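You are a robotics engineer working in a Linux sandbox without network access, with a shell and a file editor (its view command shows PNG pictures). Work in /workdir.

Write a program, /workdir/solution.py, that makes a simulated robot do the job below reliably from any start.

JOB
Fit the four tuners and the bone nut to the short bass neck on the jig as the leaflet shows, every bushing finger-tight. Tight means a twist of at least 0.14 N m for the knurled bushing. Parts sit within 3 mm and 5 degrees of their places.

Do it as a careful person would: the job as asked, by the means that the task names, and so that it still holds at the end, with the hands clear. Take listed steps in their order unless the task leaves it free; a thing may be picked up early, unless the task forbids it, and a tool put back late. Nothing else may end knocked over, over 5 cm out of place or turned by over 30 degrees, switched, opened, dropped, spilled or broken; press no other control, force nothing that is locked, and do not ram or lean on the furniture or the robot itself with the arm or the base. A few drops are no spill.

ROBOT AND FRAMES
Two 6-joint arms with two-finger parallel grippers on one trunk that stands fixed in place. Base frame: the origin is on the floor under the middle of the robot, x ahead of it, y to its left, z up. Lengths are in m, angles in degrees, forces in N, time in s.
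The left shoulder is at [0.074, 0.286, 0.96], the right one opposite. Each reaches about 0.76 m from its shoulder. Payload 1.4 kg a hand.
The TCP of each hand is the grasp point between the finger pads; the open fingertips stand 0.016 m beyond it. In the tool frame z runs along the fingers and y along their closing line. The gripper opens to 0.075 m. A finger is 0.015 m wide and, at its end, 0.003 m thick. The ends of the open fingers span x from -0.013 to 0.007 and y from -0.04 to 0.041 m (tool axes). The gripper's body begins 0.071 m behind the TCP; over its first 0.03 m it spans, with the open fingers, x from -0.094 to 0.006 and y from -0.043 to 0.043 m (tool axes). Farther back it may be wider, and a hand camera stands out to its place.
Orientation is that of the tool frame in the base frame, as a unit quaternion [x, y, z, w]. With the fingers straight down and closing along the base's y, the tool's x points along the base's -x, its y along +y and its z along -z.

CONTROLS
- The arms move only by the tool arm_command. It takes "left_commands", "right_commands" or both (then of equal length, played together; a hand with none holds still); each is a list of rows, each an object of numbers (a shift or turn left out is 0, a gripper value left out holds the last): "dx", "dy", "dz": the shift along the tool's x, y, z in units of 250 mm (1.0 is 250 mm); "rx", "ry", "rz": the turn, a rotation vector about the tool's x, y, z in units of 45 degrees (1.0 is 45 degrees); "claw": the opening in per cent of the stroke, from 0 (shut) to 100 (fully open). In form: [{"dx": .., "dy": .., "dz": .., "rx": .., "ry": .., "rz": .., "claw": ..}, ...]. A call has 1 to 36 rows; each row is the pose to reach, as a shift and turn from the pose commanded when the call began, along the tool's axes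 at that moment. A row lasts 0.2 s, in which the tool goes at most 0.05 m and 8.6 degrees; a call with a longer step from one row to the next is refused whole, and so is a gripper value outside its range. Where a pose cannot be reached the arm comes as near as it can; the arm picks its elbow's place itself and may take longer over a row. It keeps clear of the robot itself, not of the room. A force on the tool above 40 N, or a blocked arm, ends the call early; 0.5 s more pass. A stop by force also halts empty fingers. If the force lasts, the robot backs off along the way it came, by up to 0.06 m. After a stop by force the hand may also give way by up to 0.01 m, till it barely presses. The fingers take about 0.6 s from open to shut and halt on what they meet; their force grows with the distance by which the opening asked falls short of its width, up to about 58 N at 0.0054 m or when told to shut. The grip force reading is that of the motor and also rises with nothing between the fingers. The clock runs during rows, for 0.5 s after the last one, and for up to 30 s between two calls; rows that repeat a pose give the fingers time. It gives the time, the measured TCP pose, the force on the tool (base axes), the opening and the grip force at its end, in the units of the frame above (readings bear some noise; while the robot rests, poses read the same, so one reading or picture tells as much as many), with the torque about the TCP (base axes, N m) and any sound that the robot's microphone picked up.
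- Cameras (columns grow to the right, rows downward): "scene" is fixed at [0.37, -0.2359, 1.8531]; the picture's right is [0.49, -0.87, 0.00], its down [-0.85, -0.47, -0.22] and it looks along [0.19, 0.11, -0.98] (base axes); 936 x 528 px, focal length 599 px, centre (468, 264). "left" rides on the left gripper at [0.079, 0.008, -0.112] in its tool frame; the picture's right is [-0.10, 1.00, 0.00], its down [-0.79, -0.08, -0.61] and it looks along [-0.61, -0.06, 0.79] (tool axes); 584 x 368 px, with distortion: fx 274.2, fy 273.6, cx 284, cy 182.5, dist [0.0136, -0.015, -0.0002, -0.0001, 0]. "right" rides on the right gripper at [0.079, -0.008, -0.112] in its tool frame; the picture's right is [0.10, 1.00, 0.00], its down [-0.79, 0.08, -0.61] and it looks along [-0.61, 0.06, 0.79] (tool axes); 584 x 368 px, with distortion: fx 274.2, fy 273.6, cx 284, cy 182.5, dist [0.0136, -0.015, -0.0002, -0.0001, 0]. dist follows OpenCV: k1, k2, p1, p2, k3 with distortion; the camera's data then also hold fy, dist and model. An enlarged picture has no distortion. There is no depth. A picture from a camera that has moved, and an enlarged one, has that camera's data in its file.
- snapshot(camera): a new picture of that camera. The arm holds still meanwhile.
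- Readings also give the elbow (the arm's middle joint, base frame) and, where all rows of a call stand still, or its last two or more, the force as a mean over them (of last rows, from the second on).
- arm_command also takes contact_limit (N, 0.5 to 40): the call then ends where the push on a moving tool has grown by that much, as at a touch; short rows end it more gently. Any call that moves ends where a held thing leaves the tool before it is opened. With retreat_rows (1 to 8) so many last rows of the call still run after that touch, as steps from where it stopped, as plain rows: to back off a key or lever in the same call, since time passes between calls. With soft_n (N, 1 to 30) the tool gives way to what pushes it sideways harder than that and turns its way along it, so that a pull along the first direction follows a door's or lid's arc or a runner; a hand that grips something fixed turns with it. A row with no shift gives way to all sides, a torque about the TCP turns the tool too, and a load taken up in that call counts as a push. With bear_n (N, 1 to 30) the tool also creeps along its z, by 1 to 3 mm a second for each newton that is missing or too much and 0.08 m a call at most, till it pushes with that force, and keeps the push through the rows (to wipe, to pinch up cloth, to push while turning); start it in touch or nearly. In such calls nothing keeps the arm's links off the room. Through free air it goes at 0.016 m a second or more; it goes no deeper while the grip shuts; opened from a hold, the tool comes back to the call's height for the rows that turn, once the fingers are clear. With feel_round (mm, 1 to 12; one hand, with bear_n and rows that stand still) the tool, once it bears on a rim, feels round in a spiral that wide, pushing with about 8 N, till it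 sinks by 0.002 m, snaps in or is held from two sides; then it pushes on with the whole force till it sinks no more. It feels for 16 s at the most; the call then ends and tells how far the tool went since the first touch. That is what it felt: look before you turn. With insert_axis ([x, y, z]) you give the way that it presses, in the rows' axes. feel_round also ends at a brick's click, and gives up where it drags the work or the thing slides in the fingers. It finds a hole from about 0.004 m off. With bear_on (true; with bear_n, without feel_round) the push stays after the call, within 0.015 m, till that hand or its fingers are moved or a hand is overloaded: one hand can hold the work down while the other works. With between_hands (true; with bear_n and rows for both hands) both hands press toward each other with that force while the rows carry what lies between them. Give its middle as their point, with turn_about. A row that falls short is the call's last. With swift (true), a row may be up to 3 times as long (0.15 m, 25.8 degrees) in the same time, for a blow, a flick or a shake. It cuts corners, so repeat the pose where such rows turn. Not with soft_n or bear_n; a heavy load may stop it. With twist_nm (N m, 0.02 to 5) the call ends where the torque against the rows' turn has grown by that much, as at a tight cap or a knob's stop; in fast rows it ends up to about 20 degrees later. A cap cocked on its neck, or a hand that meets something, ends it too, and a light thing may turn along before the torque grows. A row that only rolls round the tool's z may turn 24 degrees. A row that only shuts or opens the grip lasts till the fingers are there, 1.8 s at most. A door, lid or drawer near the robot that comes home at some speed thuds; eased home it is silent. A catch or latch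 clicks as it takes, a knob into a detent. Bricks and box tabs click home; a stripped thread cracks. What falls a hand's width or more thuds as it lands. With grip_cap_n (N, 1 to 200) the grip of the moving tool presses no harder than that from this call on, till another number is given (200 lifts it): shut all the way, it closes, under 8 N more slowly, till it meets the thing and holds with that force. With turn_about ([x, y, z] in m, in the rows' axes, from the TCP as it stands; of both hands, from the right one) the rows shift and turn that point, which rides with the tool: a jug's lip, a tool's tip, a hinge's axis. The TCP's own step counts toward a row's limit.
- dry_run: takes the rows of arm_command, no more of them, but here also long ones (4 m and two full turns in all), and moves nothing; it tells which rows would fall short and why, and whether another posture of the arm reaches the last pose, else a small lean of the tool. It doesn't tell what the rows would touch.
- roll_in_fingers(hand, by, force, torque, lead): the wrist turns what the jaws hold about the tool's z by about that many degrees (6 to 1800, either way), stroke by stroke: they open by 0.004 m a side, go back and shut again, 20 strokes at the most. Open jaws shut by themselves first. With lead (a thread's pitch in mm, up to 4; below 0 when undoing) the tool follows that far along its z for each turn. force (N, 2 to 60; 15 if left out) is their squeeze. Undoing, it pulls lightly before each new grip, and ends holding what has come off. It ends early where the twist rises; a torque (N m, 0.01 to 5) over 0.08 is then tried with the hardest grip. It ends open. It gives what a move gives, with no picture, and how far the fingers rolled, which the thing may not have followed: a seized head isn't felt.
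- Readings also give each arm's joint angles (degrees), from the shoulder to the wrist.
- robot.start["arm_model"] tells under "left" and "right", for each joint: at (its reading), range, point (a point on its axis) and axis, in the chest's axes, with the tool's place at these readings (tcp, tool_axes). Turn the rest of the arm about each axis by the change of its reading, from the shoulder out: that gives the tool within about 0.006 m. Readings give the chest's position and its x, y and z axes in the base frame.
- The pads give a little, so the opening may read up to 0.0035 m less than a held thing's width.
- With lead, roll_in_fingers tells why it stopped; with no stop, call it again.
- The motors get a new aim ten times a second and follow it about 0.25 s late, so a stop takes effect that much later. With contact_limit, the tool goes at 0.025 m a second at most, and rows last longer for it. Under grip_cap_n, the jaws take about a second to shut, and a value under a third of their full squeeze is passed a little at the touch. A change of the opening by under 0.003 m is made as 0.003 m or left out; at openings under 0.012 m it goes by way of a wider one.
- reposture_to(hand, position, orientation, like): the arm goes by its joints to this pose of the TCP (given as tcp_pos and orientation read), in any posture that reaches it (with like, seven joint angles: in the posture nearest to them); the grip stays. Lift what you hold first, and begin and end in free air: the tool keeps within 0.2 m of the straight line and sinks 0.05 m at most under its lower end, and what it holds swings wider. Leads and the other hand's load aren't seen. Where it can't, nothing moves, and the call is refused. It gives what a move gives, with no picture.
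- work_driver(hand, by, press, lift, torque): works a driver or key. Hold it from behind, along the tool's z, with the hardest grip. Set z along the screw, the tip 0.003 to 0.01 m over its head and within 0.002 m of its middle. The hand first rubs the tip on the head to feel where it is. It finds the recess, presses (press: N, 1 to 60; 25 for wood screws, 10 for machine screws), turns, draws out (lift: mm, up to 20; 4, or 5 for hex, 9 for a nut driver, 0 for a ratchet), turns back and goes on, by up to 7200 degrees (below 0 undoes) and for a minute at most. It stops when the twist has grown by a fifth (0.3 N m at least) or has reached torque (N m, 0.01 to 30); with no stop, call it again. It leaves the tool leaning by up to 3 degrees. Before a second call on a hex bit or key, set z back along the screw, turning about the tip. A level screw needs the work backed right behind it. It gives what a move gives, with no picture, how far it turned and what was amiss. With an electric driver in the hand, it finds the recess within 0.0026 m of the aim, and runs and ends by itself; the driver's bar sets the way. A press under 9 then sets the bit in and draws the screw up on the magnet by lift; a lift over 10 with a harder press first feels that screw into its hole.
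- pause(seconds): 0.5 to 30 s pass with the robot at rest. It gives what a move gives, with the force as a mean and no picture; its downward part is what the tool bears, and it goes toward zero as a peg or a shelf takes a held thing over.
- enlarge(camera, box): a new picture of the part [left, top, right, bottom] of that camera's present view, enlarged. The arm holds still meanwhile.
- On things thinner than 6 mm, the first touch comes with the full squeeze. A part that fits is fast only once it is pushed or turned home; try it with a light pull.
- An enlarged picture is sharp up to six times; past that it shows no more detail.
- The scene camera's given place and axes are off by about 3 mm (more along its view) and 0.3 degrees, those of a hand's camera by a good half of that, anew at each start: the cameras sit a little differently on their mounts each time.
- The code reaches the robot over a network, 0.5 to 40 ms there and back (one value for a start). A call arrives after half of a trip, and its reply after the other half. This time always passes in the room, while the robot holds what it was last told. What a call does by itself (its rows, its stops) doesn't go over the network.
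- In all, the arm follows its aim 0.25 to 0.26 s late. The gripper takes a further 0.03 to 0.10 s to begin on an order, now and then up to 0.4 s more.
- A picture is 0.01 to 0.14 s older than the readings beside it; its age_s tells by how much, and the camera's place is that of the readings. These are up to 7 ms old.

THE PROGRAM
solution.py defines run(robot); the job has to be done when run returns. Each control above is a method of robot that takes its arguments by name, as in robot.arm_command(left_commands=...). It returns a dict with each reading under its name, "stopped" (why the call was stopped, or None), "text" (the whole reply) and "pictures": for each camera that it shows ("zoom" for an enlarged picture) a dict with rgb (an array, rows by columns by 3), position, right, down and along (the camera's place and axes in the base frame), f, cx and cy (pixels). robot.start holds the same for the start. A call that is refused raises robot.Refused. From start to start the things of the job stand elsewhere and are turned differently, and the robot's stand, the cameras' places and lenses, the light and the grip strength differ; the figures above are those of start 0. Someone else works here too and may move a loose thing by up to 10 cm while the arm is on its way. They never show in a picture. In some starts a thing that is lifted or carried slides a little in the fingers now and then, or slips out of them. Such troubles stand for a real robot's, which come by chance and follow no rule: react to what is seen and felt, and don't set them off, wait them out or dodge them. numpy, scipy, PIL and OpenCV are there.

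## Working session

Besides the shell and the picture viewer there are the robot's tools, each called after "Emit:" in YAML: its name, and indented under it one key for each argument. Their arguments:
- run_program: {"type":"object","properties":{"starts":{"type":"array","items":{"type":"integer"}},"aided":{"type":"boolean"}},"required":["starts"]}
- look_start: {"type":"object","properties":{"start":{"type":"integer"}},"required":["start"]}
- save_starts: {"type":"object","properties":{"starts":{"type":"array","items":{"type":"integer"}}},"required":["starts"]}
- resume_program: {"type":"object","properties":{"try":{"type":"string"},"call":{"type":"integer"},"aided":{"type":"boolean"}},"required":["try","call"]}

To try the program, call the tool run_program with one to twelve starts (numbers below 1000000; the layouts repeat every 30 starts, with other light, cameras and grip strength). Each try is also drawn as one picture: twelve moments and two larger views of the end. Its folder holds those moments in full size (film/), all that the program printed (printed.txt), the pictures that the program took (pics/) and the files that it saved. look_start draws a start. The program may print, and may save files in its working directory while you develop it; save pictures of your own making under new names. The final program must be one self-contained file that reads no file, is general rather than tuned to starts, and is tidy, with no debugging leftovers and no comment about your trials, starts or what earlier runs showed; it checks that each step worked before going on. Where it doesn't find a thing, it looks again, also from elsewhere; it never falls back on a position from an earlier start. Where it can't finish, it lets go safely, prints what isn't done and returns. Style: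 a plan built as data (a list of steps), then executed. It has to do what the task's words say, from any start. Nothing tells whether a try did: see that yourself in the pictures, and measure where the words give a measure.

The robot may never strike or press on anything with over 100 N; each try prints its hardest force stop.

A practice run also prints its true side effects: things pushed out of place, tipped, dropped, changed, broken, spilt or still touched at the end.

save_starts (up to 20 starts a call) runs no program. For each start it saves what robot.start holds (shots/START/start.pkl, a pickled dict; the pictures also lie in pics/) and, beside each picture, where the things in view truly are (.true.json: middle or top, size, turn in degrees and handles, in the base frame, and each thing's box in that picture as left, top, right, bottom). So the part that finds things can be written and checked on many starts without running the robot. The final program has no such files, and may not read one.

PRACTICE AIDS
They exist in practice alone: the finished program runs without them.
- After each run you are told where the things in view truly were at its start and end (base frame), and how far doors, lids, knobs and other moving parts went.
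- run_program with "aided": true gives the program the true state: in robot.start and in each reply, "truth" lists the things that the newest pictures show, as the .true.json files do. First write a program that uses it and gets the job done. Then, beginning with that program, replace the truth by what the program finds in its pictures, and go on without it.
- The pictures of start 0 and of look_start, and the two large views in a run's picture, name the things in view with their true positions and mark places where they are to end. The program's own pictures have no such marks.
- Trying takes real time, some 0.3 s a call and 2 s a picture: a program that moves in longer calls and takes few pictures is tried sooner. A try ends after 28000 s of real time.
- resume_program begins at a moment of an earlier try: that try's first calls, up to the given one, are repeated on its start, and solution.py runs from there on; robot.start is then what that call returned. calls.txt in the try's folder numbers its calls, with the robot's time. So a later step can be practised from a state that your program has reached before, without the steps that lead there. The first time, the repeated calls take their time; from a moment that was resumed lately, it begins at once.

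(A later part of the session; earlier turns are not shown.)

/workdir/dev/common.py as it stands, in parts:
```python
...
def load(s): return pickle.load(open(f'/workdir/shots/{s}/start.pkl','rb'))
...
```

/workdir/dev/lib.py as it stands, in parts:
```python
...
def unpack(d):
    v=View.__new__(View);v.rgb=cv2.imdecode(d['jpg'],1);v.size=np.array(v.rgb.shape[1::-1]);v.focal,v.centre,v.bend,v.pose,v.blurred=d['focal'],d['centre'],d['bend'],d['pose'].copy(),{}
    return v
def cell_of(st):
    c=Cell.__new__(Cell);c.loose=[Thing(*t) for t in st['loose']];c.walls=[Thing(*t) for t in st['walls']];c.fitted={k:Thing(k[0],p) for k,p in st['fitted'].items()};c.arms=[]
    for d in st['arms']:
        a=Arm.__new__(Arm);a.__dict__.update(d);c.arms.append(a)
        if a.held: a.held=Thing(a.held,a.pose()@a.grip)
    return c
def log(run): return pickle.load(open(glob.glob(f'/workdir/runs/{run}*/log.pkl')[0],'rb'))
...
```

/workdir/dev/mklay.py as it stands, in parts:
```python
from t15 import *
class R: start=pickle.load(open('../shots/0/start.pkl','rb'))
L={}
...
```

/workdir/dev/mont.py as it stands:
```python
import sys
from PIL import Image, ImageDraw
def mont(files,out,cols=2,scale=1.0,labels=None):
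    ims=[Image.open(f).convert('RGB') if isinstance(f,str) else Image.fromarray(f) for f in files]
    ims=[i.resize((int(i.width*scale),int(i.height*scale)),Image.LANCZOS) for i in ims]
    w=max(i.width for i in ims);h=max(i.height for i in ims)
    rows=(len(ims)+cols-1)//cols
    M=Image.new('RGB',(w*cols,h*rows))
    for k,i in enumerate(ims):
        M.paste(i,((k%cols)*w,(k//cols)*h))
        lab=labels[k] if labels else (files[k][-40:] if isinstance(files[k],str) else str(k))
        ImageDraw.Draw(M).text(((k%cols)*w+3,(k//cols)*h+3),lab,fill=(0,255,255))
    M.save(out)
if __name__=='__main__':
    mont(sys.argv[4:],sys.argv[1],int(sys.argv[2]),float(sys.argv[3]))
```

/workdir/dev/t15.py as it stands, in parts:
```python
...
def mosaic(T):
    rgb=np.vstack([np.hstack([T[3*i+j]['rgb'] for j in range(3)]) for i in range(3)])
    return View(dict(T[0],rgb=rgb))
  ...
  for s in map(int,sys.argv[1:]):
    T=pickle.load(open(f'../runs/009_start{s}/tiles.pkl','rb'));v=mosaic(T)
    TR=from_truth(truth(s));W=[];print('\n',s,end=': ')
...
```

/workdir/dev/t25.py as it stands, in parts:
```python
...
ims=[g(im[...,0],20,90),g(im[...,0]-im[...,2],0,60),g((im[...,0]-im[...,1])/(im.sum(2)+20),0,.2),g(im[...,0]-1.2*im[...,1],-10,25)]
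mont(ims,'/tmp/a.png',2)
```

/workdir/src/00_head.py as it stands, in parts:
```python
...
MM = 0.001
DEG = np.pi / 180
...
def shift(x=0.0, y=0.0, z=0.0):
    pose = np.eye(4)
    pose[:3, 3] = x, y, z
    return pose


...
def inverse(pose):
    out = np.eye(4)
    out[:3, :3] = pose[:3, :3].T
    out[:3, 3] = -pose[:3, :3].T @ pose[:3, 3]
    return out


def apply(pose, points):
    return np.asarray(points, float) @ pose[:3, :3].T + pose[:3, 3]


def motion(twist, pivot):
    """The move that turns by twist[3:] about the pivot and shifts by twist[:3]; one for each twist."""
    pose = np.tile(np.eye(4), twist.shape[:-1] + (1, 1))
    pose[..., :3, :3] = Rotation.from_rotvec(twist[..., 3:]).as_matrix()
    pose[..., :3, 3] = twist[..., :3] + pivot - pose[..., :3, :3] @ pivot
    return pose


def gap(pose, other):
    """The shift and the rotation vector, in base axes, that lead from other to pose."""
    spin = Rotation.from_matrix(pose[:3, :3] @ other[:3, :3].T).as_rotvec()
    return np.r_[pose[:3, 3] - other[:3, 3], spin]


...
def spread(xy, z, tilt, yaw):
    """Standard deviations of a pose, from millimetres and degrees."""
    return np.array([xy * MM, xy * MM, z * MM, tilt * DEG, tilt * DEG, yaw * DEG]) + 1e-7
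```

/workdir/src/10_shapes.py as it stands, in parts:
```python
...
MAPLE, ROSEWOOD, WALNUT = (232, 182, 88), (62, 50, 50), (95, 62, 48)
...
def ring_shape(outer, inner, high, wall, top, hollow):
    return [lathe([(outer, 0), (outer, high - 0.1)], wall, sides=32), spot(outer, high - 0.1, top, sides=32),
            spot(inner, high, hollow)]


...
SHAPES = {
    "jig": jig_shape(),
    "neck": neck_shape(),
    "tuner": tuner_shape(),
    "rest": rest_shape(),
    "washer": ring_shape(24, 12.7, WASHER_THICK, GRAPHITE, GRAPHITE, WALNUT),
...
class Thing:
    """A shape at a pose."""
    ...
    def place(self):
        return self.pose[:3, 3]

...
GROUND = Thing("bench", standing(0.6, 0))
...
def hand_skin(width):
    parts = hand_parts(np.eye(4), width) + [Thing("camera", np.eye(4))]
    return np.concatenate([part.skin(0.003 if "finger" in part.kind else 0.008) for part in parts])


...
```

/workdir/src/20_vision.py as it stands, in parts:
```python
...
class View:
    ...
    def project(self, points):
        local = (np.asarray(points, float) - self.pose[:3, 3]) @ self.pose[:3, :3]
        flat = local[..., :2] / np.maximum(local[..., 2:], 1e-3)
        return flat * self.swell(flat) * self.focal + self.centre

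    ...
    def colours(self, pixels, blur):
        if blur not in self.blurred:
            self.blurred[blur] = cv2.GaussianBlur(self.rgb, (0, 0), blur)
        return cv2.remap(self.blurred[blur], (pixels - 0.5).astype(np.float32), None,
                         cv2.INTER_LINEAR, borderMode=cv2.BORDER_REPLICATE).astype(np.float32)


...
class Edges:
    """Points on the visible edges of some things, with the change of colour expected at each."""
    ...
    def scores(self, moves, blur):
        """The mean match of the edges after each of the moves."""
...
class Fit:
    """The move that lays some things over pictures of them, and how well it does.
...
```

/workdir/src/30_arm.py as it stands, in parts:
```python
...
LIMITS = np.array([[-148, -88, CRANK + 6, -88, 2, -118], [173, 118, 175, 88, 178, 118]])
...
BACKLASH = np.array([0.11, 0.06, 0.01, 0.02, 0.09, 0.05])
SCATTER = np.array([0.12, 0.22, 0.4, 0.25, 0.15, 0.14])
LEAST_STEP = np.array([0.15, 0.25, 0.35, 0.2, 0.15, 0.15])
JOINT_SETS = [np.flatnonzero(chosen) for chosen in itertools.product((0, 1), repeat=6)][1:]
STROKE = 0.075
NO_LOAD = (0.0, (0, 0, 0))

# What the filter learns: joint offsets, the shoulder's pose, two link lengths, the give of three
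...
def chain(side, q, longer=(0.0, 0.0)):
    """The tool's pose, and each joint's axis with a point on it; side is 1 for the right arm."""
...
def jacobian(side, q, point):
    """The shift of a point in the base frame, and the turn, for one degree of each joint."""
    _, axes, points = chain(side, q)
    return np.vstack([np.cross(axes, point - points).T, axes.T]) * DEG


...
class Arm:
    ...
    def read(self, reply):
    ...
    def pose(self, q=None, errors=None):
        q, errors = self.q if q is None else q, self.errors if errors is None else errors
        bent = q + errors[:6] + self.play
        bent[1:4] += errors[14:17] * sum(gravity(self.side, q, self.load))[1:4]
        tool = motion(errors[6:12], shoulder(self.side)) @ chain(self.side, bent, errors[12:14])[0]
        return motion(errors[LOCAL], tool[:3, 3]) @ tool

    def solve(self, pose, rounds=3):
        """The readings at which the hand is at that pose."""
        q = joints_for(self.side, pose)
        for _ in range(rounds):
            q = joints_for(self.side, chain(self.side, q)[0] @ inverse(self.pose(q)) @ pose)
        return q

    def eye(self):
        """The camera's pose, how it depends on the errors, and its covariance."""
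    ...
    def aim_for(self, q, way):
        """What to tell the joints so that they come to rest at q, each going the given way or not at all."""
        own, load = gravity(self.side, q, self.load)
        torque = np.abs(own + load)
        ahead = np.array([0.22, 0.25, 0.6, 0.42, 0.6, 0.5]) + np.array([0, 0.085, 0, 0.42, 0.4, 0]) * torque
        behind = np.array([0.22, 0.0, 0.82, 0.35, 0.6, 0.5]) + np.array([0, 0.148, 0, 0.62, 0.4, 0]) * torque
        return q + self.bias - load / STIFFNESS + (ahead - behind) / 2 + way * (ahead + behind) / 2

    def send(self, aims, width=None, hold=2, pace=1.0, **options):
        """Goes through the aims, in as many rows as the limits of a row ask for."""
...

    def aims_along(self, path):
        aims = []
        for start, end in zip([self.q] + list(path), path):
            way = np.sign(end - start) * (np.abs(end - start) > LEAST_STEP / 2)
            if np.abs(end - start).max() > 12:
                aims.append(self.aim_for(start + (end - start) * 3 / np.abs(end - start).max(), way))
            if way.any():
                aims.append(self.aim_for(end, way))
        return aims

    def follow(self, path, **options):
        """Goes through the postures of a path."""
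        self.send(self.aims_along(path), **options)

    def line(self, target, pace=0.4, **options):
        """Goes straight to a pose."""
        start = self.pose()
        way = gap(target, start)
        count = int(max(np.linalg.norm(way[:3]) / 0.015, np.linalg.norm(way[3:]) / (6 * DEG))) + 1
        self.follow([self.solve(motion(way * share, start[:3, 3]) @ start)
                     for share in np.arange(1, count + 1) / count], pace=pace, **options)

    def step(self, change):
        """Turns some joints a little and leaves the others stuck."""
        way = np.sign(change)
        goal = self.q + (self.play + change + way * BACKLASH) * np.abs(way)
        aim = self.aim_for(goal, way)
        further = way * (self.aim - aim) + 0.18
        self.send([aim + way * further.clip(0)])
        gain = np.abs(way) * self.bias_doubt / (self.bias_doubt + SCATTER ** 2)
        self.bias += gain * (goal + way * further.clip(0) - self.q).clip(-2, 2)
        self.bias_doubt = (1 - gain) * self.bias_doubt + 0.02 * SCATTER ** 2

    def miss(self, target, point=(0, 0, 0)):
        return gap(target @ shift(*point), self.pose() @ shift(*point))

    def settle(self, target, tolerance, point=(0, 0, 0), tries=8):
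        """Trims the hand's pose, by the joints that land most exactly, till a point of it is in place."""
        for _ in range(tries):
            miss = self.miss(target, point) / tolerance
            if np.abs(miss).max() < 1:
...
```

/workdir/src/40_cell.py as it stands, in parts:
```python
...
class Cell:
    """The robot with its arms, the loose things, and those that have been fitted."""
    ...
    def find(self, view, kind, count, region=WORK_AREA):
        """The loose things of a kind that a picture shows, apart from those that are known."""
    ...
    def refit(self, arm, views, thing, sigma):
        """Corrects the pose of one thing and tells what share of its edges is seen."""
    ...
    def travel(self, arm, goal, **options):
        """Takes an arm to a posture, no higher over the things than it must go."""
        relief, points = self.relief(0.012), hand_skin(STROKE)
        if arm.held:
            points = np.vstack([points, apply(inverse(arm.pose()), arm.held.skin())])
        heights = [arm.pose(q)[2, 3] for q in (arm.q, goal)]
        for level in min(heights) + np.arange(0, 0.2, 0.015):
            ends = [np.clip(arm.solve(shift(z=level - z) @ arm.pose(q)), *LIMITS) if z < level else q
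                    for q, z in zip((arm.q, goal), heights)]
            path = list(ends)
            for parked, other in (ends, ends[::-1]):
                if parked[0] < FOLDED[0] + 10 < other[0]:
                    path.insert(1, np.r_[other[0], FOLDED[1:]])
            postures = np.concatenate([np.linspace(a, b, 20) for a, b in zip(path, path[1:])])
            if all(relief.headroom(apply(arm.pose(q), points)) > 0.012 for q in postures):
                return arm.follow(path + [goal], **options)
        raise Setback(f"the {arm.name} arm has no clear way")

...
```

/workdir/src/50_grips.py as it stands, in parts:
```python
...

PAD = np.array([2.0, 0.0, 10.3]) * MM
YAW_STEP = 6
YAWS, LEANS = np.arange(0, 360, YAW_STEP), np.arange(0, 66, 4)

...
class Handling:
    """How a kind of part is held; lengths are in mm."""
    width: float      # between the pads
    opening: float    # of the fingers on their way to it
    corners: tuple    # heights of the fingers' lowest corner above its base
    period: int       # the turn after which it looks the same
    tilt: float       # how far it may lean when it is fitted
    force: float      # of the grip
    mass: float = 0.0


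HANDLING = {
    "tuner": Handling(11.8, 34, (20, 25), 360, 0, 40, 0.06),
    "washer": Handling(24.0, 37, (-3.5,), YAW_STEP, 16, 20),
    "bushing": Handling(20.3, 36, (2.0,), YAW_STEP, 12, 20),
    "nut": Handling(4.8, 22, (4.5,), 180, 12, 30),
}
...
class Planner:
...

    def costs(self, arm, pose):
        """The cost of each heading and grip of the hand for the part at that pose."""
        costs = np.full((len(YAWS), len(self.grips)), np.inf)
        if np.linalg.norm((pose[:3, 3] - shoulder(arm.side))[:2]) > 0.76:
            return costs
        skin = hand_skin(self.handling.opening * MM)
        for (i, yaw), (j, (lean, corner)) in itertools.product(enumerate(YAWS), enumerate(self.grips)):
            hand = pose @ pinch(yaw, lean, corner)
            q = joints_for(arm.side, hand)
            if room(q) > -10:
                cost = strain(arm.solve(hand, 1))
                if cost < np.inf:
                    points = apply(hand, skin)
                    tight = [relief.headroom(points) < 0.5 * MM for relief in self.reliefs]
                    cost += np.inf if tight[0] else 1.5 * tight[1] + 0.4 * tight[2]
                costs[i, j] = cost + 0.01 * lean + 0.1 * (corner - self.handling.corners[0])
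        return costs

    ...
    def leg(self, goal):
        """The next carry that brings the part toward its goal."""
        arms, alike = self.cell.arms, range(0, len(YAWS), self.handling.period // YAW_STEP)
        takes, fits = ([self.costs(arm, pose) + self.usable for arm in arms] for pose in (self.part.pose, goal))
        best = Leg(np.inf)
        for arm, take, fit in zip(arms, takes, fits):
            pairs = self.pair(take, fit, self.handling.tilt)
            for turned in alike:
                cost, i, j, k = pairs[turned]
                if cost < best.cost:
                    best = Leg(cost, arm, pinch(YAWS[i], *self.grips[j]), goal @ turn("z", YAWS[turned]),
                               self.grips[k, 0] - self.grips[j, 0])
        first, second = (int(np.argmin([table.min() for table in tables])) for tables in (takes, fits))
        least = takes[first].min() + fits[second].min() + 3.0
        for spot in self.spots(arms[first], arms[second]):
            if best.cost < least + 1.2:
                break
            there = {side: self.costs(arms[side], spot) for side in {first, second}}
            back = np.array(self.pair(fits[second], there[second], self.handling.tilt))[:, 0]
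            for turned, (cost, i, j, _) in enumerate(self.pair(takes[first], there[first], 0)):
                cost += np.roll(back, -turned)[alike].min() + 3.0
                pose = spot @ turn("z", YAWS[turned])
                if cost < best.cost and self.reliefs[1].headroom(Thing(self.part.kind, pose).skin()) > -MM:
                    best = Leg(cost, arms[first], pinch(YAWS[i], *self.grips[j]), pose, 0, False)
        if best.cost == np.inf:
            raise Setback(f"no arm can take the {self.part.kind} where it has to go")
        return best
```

```bash
cd /workdir; python - <<'EOF'
import re
p='src/30_arm.py'; s=open(p).read()
s=s.replace('''LEAST_STEP = np.array([0.15, 0.25, 0.35, 0.2, 0.15, 0.15])''','''LEAST_STEP = np.array([0.15, 0.45, 0.5, 0.2, 0.15, 0.15])''')
s=s.replace('''NO_LOAD = (0.0, (0, 0, 0))
''','''PAD = np.array([2.0, 0.0, 10.3]) * MM
NO_LOAD = (0.0, (0, 0, 0))
''')
a=s.index('    def aims_along'); 
s=s[:a]+'''    def aims_along(self, path):
        aims = []
        for start, end in zip([self.q] + list(path), path):
            way = np.sign(end - start) * (np.abs(end - start) > 0.12)
            if np.abs(end - start).max() > 12:
                aims.append(self.aim_for(start + (end - start) * 3 / np.abs(end - start).max(), way))
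            if way.any():
                aims.append(self.aim_for(end, way))
        return aims

    def follow(self, path, **options):
        """Goes through the postures of a path."""
        self.send(self.aims_along(path), **options)

    def line(self, target, pace=0.4, **options):
        """Goes straight to a pose."""
        start = self.pose()
        way = gap(target, start)
        count = int(max(np.linalg.norm(way[:3]) / 0.015, np.linalg.norm(way[3:]) / (6 * DEG))) + 1
        self.follow([self.solve(motion(way * share, start[:3, 3]) @ start)
                     for share in np.arange(1, count + 1) / count], pace=pace, **options)

    def slope(self, point=PAD, q=None):
        """How a point of the hand shifts, and the hand turns, for one degree of each joint."""
        q = self.q if q is None else q
        return jacobian(self.side, q, apply(chain(self.side, q)[0], point))

    def lifted(self, q, height, joints=(1, 3)):
        """The posture with the pads that much higher, by the shoulder and the wrist alone."""
        q, goal = np.array(q, float), apply(chain(self.side, q)[0], PAD) + (0, 0, height)
        rows = slice(2 if len(joints) == 1 else 0, 3)
        for _ in range(3):
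            miss = goal - apply(chain(self.side, q)[0], PAD)
            q[list(joints)] += np.linalg.lstsq(self.slope(PAD, q)[rows, joints], miss[rows], rcond=None)[0]
        return q

    def rise(self, height, **options):
        """Goes straight up or down, while the joints that land least exactly stay stuck."""
        count = int(abs(height) / 0.012) + 1
        self.follow([self.lifted(self.q, height * (i + 1) / count) for i in range(count)], **options)

    def press(self, depth, push=0.0):
        """Lowers the hand by the shoulder alone, which then pushes as if to go further by push."""
        way = np.eye(6)[1]
        self.send([self.aim_for(self.q, 0)] + [self.aim_for(self.lifted(self.q, -share * (depth + push), (1,)), way)
                                               for share in np.linspace(0, 1, 5)])

    def step(self, change):
        """Turns some joints a little and leaves the others stuck."""
        way, start = np.sign(change), self.q
        goal = start + (self.play + change + way * BACKLASH) * np.abs(way)
        aim = self.aim_for(goal, way)
        further = way * (way * (self.aim - aim) + 0.18).clip(0)
        self.send([aim + further])
        moved = way * (self.q - start) > 0.1
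        gain = moved * self.bias_doubt / (self.bias_doubt + SCATTER ** 2)
        self.bias += gain * (goal + further - self.q).clip(-2, 2)
        self.bias_doubt = (1 - gain) * self.bias_doubt + 0.02 * SCATTER ** 2

    def miss(self, target, point, hover=None):
        """How far a point of the hand is from its target, and how the joints change that.

        With hover, the hand should stand that much higher, on the arc along which press() goes.
        """
        miss, slope = gap(target @ shift(*point), self.pose() @ shift(*point)), self.slope(point)
        if hover is None:
            return miss, slope
        shear = np.eye(6)
        shear[:, 2] = -slope[:, 1] / slope[2, 1]
        shear[2, 2] = 1
        return shear @ miss + hover * np.eye(6)[2], shear @ slope

    def settle(self, target, tolerance, point=PAD, hover=None, tries=8):
        """Trims the hand's pose, by the joints that land most exactly; tells how many steps that took."""
        for steps in range(tries):
            miss, slope = self.miss(target, point, hover)
            miss, slope = miss / tolerance, slope / tolerance[:, None]
            if np.abs(miss).max() < 1:
                return steps
            options = []
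            for joints in JOINT_SETS:
                some, change = slope[:, joints], np.zeros(6)
                change[joints] = np.linalg.solve(some.T @ some + 0.02 * np.eye(len(joints)), some.T @ miss)
                change[joints] = np.copysign(np.abs(change).clip(LEAST_STEP, 6), change)[joints]
                rest = np.abs(miss - slope @ change)
                options.append((4 * np.sum((rest - 0.5).clip(0) ** 2) + 0.3 * rest @ rest
                                + 0.15 * np.sum((some * SCATTER[joints]) ** 2), change))
            self.step(min(options, key=lambda option: option[0])[1])
        return tries

    def fingers(self, width, hold=3, **options):
        self.send([self.aim], width, hold, **options)
'''
open(p,'w').write(s)

p='src/50_grips.py'; s=open(p).read()
s=s.replace('PAD = np.array([2.0, 0.0, 10.3]) * MM\n','')
s=s.replace('''    opening: float    # of the fingers on their way to it
''','''    opening: float    # of the fingers on their way to it
    release: float    # of the fingers as they leave it in its place
''')
s=s.replace('Handling(11.8, 34,','Handling(11.8, 34, 30,').replace('Handling(24.0, 37,','Handling(24.0, 50, 36,').replace('Handling(20.3, 36,','Handling(20.3, 40, 34,').replace('Handling(4.8, 22,','Handling(4.8, 24, 18,')
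s=s.replace('''    def costs(self, arm, pose):''','''    def costs(self, arm, pose, opening):''')
s=s.replace('''skin = hand_skin(self.handling.opening * MM)''','''skin = np.vstack([hand_skin(opening * MM), hand_skin(self.handling.width * MM)])''')
s=s.replace('''        takes, fits = ([self.costs(arm, pose) + self.usable for arm in arms] for pose in (self.part.pose, goal))
''','''        takes = [self.costs(arm, self.part.pose, self.handling.opening) + self.usable for arm in arms]
        fits = [self.costs(arm, goal, self.handling.release) + self.usable for arm in arms]
''')
s=s.replace('self.costs(arms[side], spot)','self.costs(arms[side], spot, self.handling.opening)')
open(p,'w').write(s)

p='src/40_cell.py'; s=open(p).read()
s=s.replace('''            ends = [np.clip(arm.solve(shift(z=level - z) @ arm.pose(q)), *LIMITS) if z < level else q
                    for q, z in zip((arm.q, goal), heights)]
''','''            ends = [np.clip(arm.lifted(q, max(level - z, 0)), *LIMITS) for q, z in zip((arm.q, goal), heights)]
''')
open(p,'w').write(s)
EOF
cat > dev/t27.py <<'EOF'
from lib import *
e=[e for e in log('017') if e['view']][0]
for col,inner in (((44,46,48),12.7),((34,34,34),12.7),((34,34,34),13.5),((34,34,34),14.5)):
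    SHAPES['washer']=ring_shape(24,inner,2,col,col,WALNUT)
    c=cell_of(e['state']);v=unpack(e['view']);a=c.arms[0];v.pose=a.pose()@a.mount
    rest=[t for t in c.loose if t.kind=='rest'][0]
    w=max([t for t in c.loose if t.kind=='washer'],key=lambda t:t.place[1])
    for st in (0,1):
        if st: w.pose=rest.pose@shift(z=.015)
        q=c.refit(a,[v],w,spread(2,0,0,0));print(col,inner,st,q,apply(inverse(rest.pose),w.place)/MM)
EOF
cd dev; python t27.py
```

```text
(44, 46, 48) 12.7 0 0.3369803493941602 [-3.75  1.17 15.  ]
(44, 46, 48) 12.7 1 0.5061978067413803 [-0.54  0.88 15.  ]
(34, 34, 34) 12.7 0 0.29350373055797824 [-4.29  0.97 15.  ]
(34, 34, 34) 12.7 1 0.46379941166982325 [-0.24  0.49 15.  ]
(34, 34, 34) 13.5 0 0.2870682559658672 [-4.29  0.97 15.  ]
(34, 34, 34) 13.5 1 0.5053929818022598 [-0.35  0.66 15.  ]
(34, 34, 34) 14.5 0 0.2954388124801267 [-4.29  0.97 15.  ]
(34, 34, 34) 14.5 1 0.5054224338470638 [-0.24  0.55 15.  ]
```

```bash
cd /workdir/dev; cat > t27.py <<'EOF'
from lib import *
e=[e for e in log('017') if e['view']][0]
SHAPES['washer']=ring_shape(24,13.5,2,(34,34,34),(34,34,34),WALNUT)
c=cell_of(e['state']);v=unpack(e['view']);a=c.arms[0];v.pose=a.pose()@a.mount
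rest=[t for t in c.loose if t.kind=='rest'][0]
w=max([t for t in c.loose if t.kind=='washer'],key=lambda t:t.place[1])
others=[t for t in c.things if t is not w]+[GROUND]
E=Edges(v,[w],others);print(len(E.points))
xs=np.arange(-2,7.1,1)
for blur in (2,1.2):
  print(blur)
  for y in (-3,-1.5,0,1.5): print(E.scores(np.array([shift(x*MM,y*MM) for x in xs]),blur))
for R in ((6,4,3,1.5),(3,1.5),(2,1.5)):
    f=Fit([v],[w],others,w.place,spread(2,0,0,0),R,shift(4*MM,-MM));print(R,f.move[:3,3]/MM,f.quality)
EOF
python t27.py
```

```text
49
2
[0.19 0.21 0.22 0.22 0.22 0.23 0.25 0.25 0.23 0.23]
[0.21 0.23 0.25 0.27 0.29 0.3  0.32 0.32 0.31 0.29]
[0.24 0.27 0.3  0.33 0.35 0.36 0.37 0.37 0.36 0.33]
[0.25 0.3  0.34 0.37 0.38 0.38 0.38 0.37 0.36 0.33]
1.2
[0.16 0.18 0.2  0.2  0.19 0.19 0.2  0.21 0.19 0.17]
[0.18 0.21 0.22 0.23 0.25 0.28 0.29 0.3  0.28 0.25]
[0.2  0.24 0.27 0.29 0.31 0.34 0.34 0.34 0.32 0.28]
[0.2  0.25 0.29 0.33 0.35 0.35 0.34 0.33 0.31 0.29]
(6, 4, 3, 1.5) [-0.13 -0.13  0.  ] 0.2679950438004874
(3, 1.5) [ 0.01  0.11 -0.  ] 0.27965838230860296
(2, 1.5) [ 0.05  0.13 -0.  ] 0.28389011861207025
```

```bash
cd /workdir/dev; cat t15.py | head -12; cat > t28.py <<'EOF'
from t15 import *
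class R: start=pickle.load(open('../shots/0/start.pkl','rb'))
ims=[]
SHAPES['washer']=ring_shape(24,13.5,2,(34,34,34),(34,34,34),WALNUT)
for s in (0,1,2,3,4,5,6,7,8,10,11,14):
    c=Cell(R);v=mosaic(pickle.load(open(f'../runs/009_start{s}/tiles.pkl','rb')))
    rest=c.find(v,'rest',1)[0]
    out=[]
    for y in (0,-48,-96,-144,-24,-72,-120):
        w=Thing('washer',rest.pose@shift(0,y*MM,.015))
        f=Fit([v],[w],[rest,GROUND],w.place,spread(1.5,0,0,0),(2,1.5))
        out.append('%.2f (%.1f %.1f)'%(f.quality,*(rest.pose[:2,:2].T@f.move[:2,3]/MM)))
    print(s,*out)
    P=np.stack(np.meshgrid(np.arange(30,-30,-.25),np.arange(30,-230,-.25),17,indexing='ij'),-1)[:,:,0]*MM
    ims.append((255*(v.colours(v.project(apply(rest.pose,P)),.3)/255)**.7).astype(np.uint8))
mont(ims,'/tmp/a.png',2)
EOF
python t28.py
```

```text
from lib import *
def mosaic(T):
    rgb=np.vstack([np.hstack([T[3*i+j]['rgb'] for j in range(3)]) for i in range(3)])
    return View(dict(T[0],rgb=rgb))
LOOKS={"jig":(22,(-1,0,0),range(-12,13,3),2,1),
 "neck":(24,(.8,.55,-.3),range(-42,43,3),3,1),
 "rest":(6,(-.6,-.6,-.4),range(-45,46,3),3,1),
 "tuner":(12,(-.3,.2,.9),range(0,360,10),8,4),
 "nut":(NUT_HIGH,(0,.4,.9),range(0,180,10),5,1),
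 "bushing":(BUSHING_HIGH,(.35,0,-1),[0],8,4),
 "washer":(17,(-1,0,1),[0],8,4)}
REG=((0.28,-0.68),(0.80,0.66))
0 0.66 (-0.3 0.1) 0.63 (-0.3 0.2) 0.64 (-0.3 0.3) 0.69 (-0.2 0.5) 0.07 (-0.0 -0.0) 0.06 (-0.0 -0.0) 0.06 (0.0 -0.0)
1 0.55 (-0.5 -0.1) 0.55 (-0.3 -0.1) 0.52 (-0.2 -0.1) 0.52 (-0.3 0.0) 0.14 (0.2 -0.2) 0.11 (0.0 0.1) 0.12 (0.1 0.1)
2 0.65 (-0.2 -0.3) 0.65 (-0.3 -0.2) 0.64 (-0.3 -0.2) 0.59 (-0.2 -0.2) 0.14 (0.2 0.2) 0.12 (0.1 -0.1) 0.11 (-0.0 -0.1)
3 0.60 (-0.3 -0.3) 0.57 (-0.3 -0.3) 0.62 (-0.5 -0.3) 0.56 (-0.5 -0.3) 0.13 (0.0 0.1) 0.13 (0.0 0.1) 0.18 (0.2 0.3)
4 0.46 (-0.5 0.9) 0.45 (-0.6 0.7) 0.47 (-0.2 0.7) 0.45 (-0.1 0.6) 0.14 (0.2 -0.1) 0.11 (-0.1 -0.2) 0.10 (0.1 -0.0)
5 0.72 (-0.1 -0.5) 0.73 (-0.1 -0.2) 0.73 (-0.2 0.1) 0.72 (-0.2 0.2) 0.10 (0.2 0.1) 0.07 (-0.0 0.2) 0.05 (0.0 -0.0)
6 0.66 (-0.5 -0.4) 0.65 (-0.5 -0.3) 0.63 (-0.5 -0.3) 0.61 (-0.3 -0.2) 0.12 (0.0 0.5) 0.08 (-0.0 0.1) 0.06 (0.1 0.1)
7 0.58 (-0.5 0.6) 0.56 (-0.7 0.5) 0.58 (-0.6 0.4) 0.60 (-0.5 0.5) 0.13 (-0.1 -0.1) 0.09 (0.0 -0.2) 0.09 (-0.0 -0.1)
8 0.67 (-0.4 -0.2) 0.63 (-0.5 -0.1) 0.66 (-0.5 0.1) 0.61 (-0.5 0.2) 0.09 (-0.1 -0.0) 0.07 (0.1 0.0) 0.11 (0.0 -0.1)
10 0.71 (-0.2 -0.6) 0.73 (-0.3 -0.4) 0.72 (-0.3 -0.1) 0.74 (-0.3 0.2) 0.16 (0.1 0.3) 0.12 (0.1 -0.2) 0.11 (-0.0 0.0)
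11 0.52 (-0.7 0.9) 0.51 (-0.6 0.9) 0.51 (-0.6 0.8) 0.51 (-0.5 0.8) 0.16 (0.1 0.0) 0.07 (0.1 0.1) 0.10 (0.0 -0.1)
14 0.57 (-0.0 0.3) 0.58 (0.0 0.3) 0.58 (-0.0 0.3) 0.59 (-0.0 0.3) 0.13 (0.1 -0.1) 0.12 (0.1 -0.2) 0.14 (-0.1 -0.0)
```

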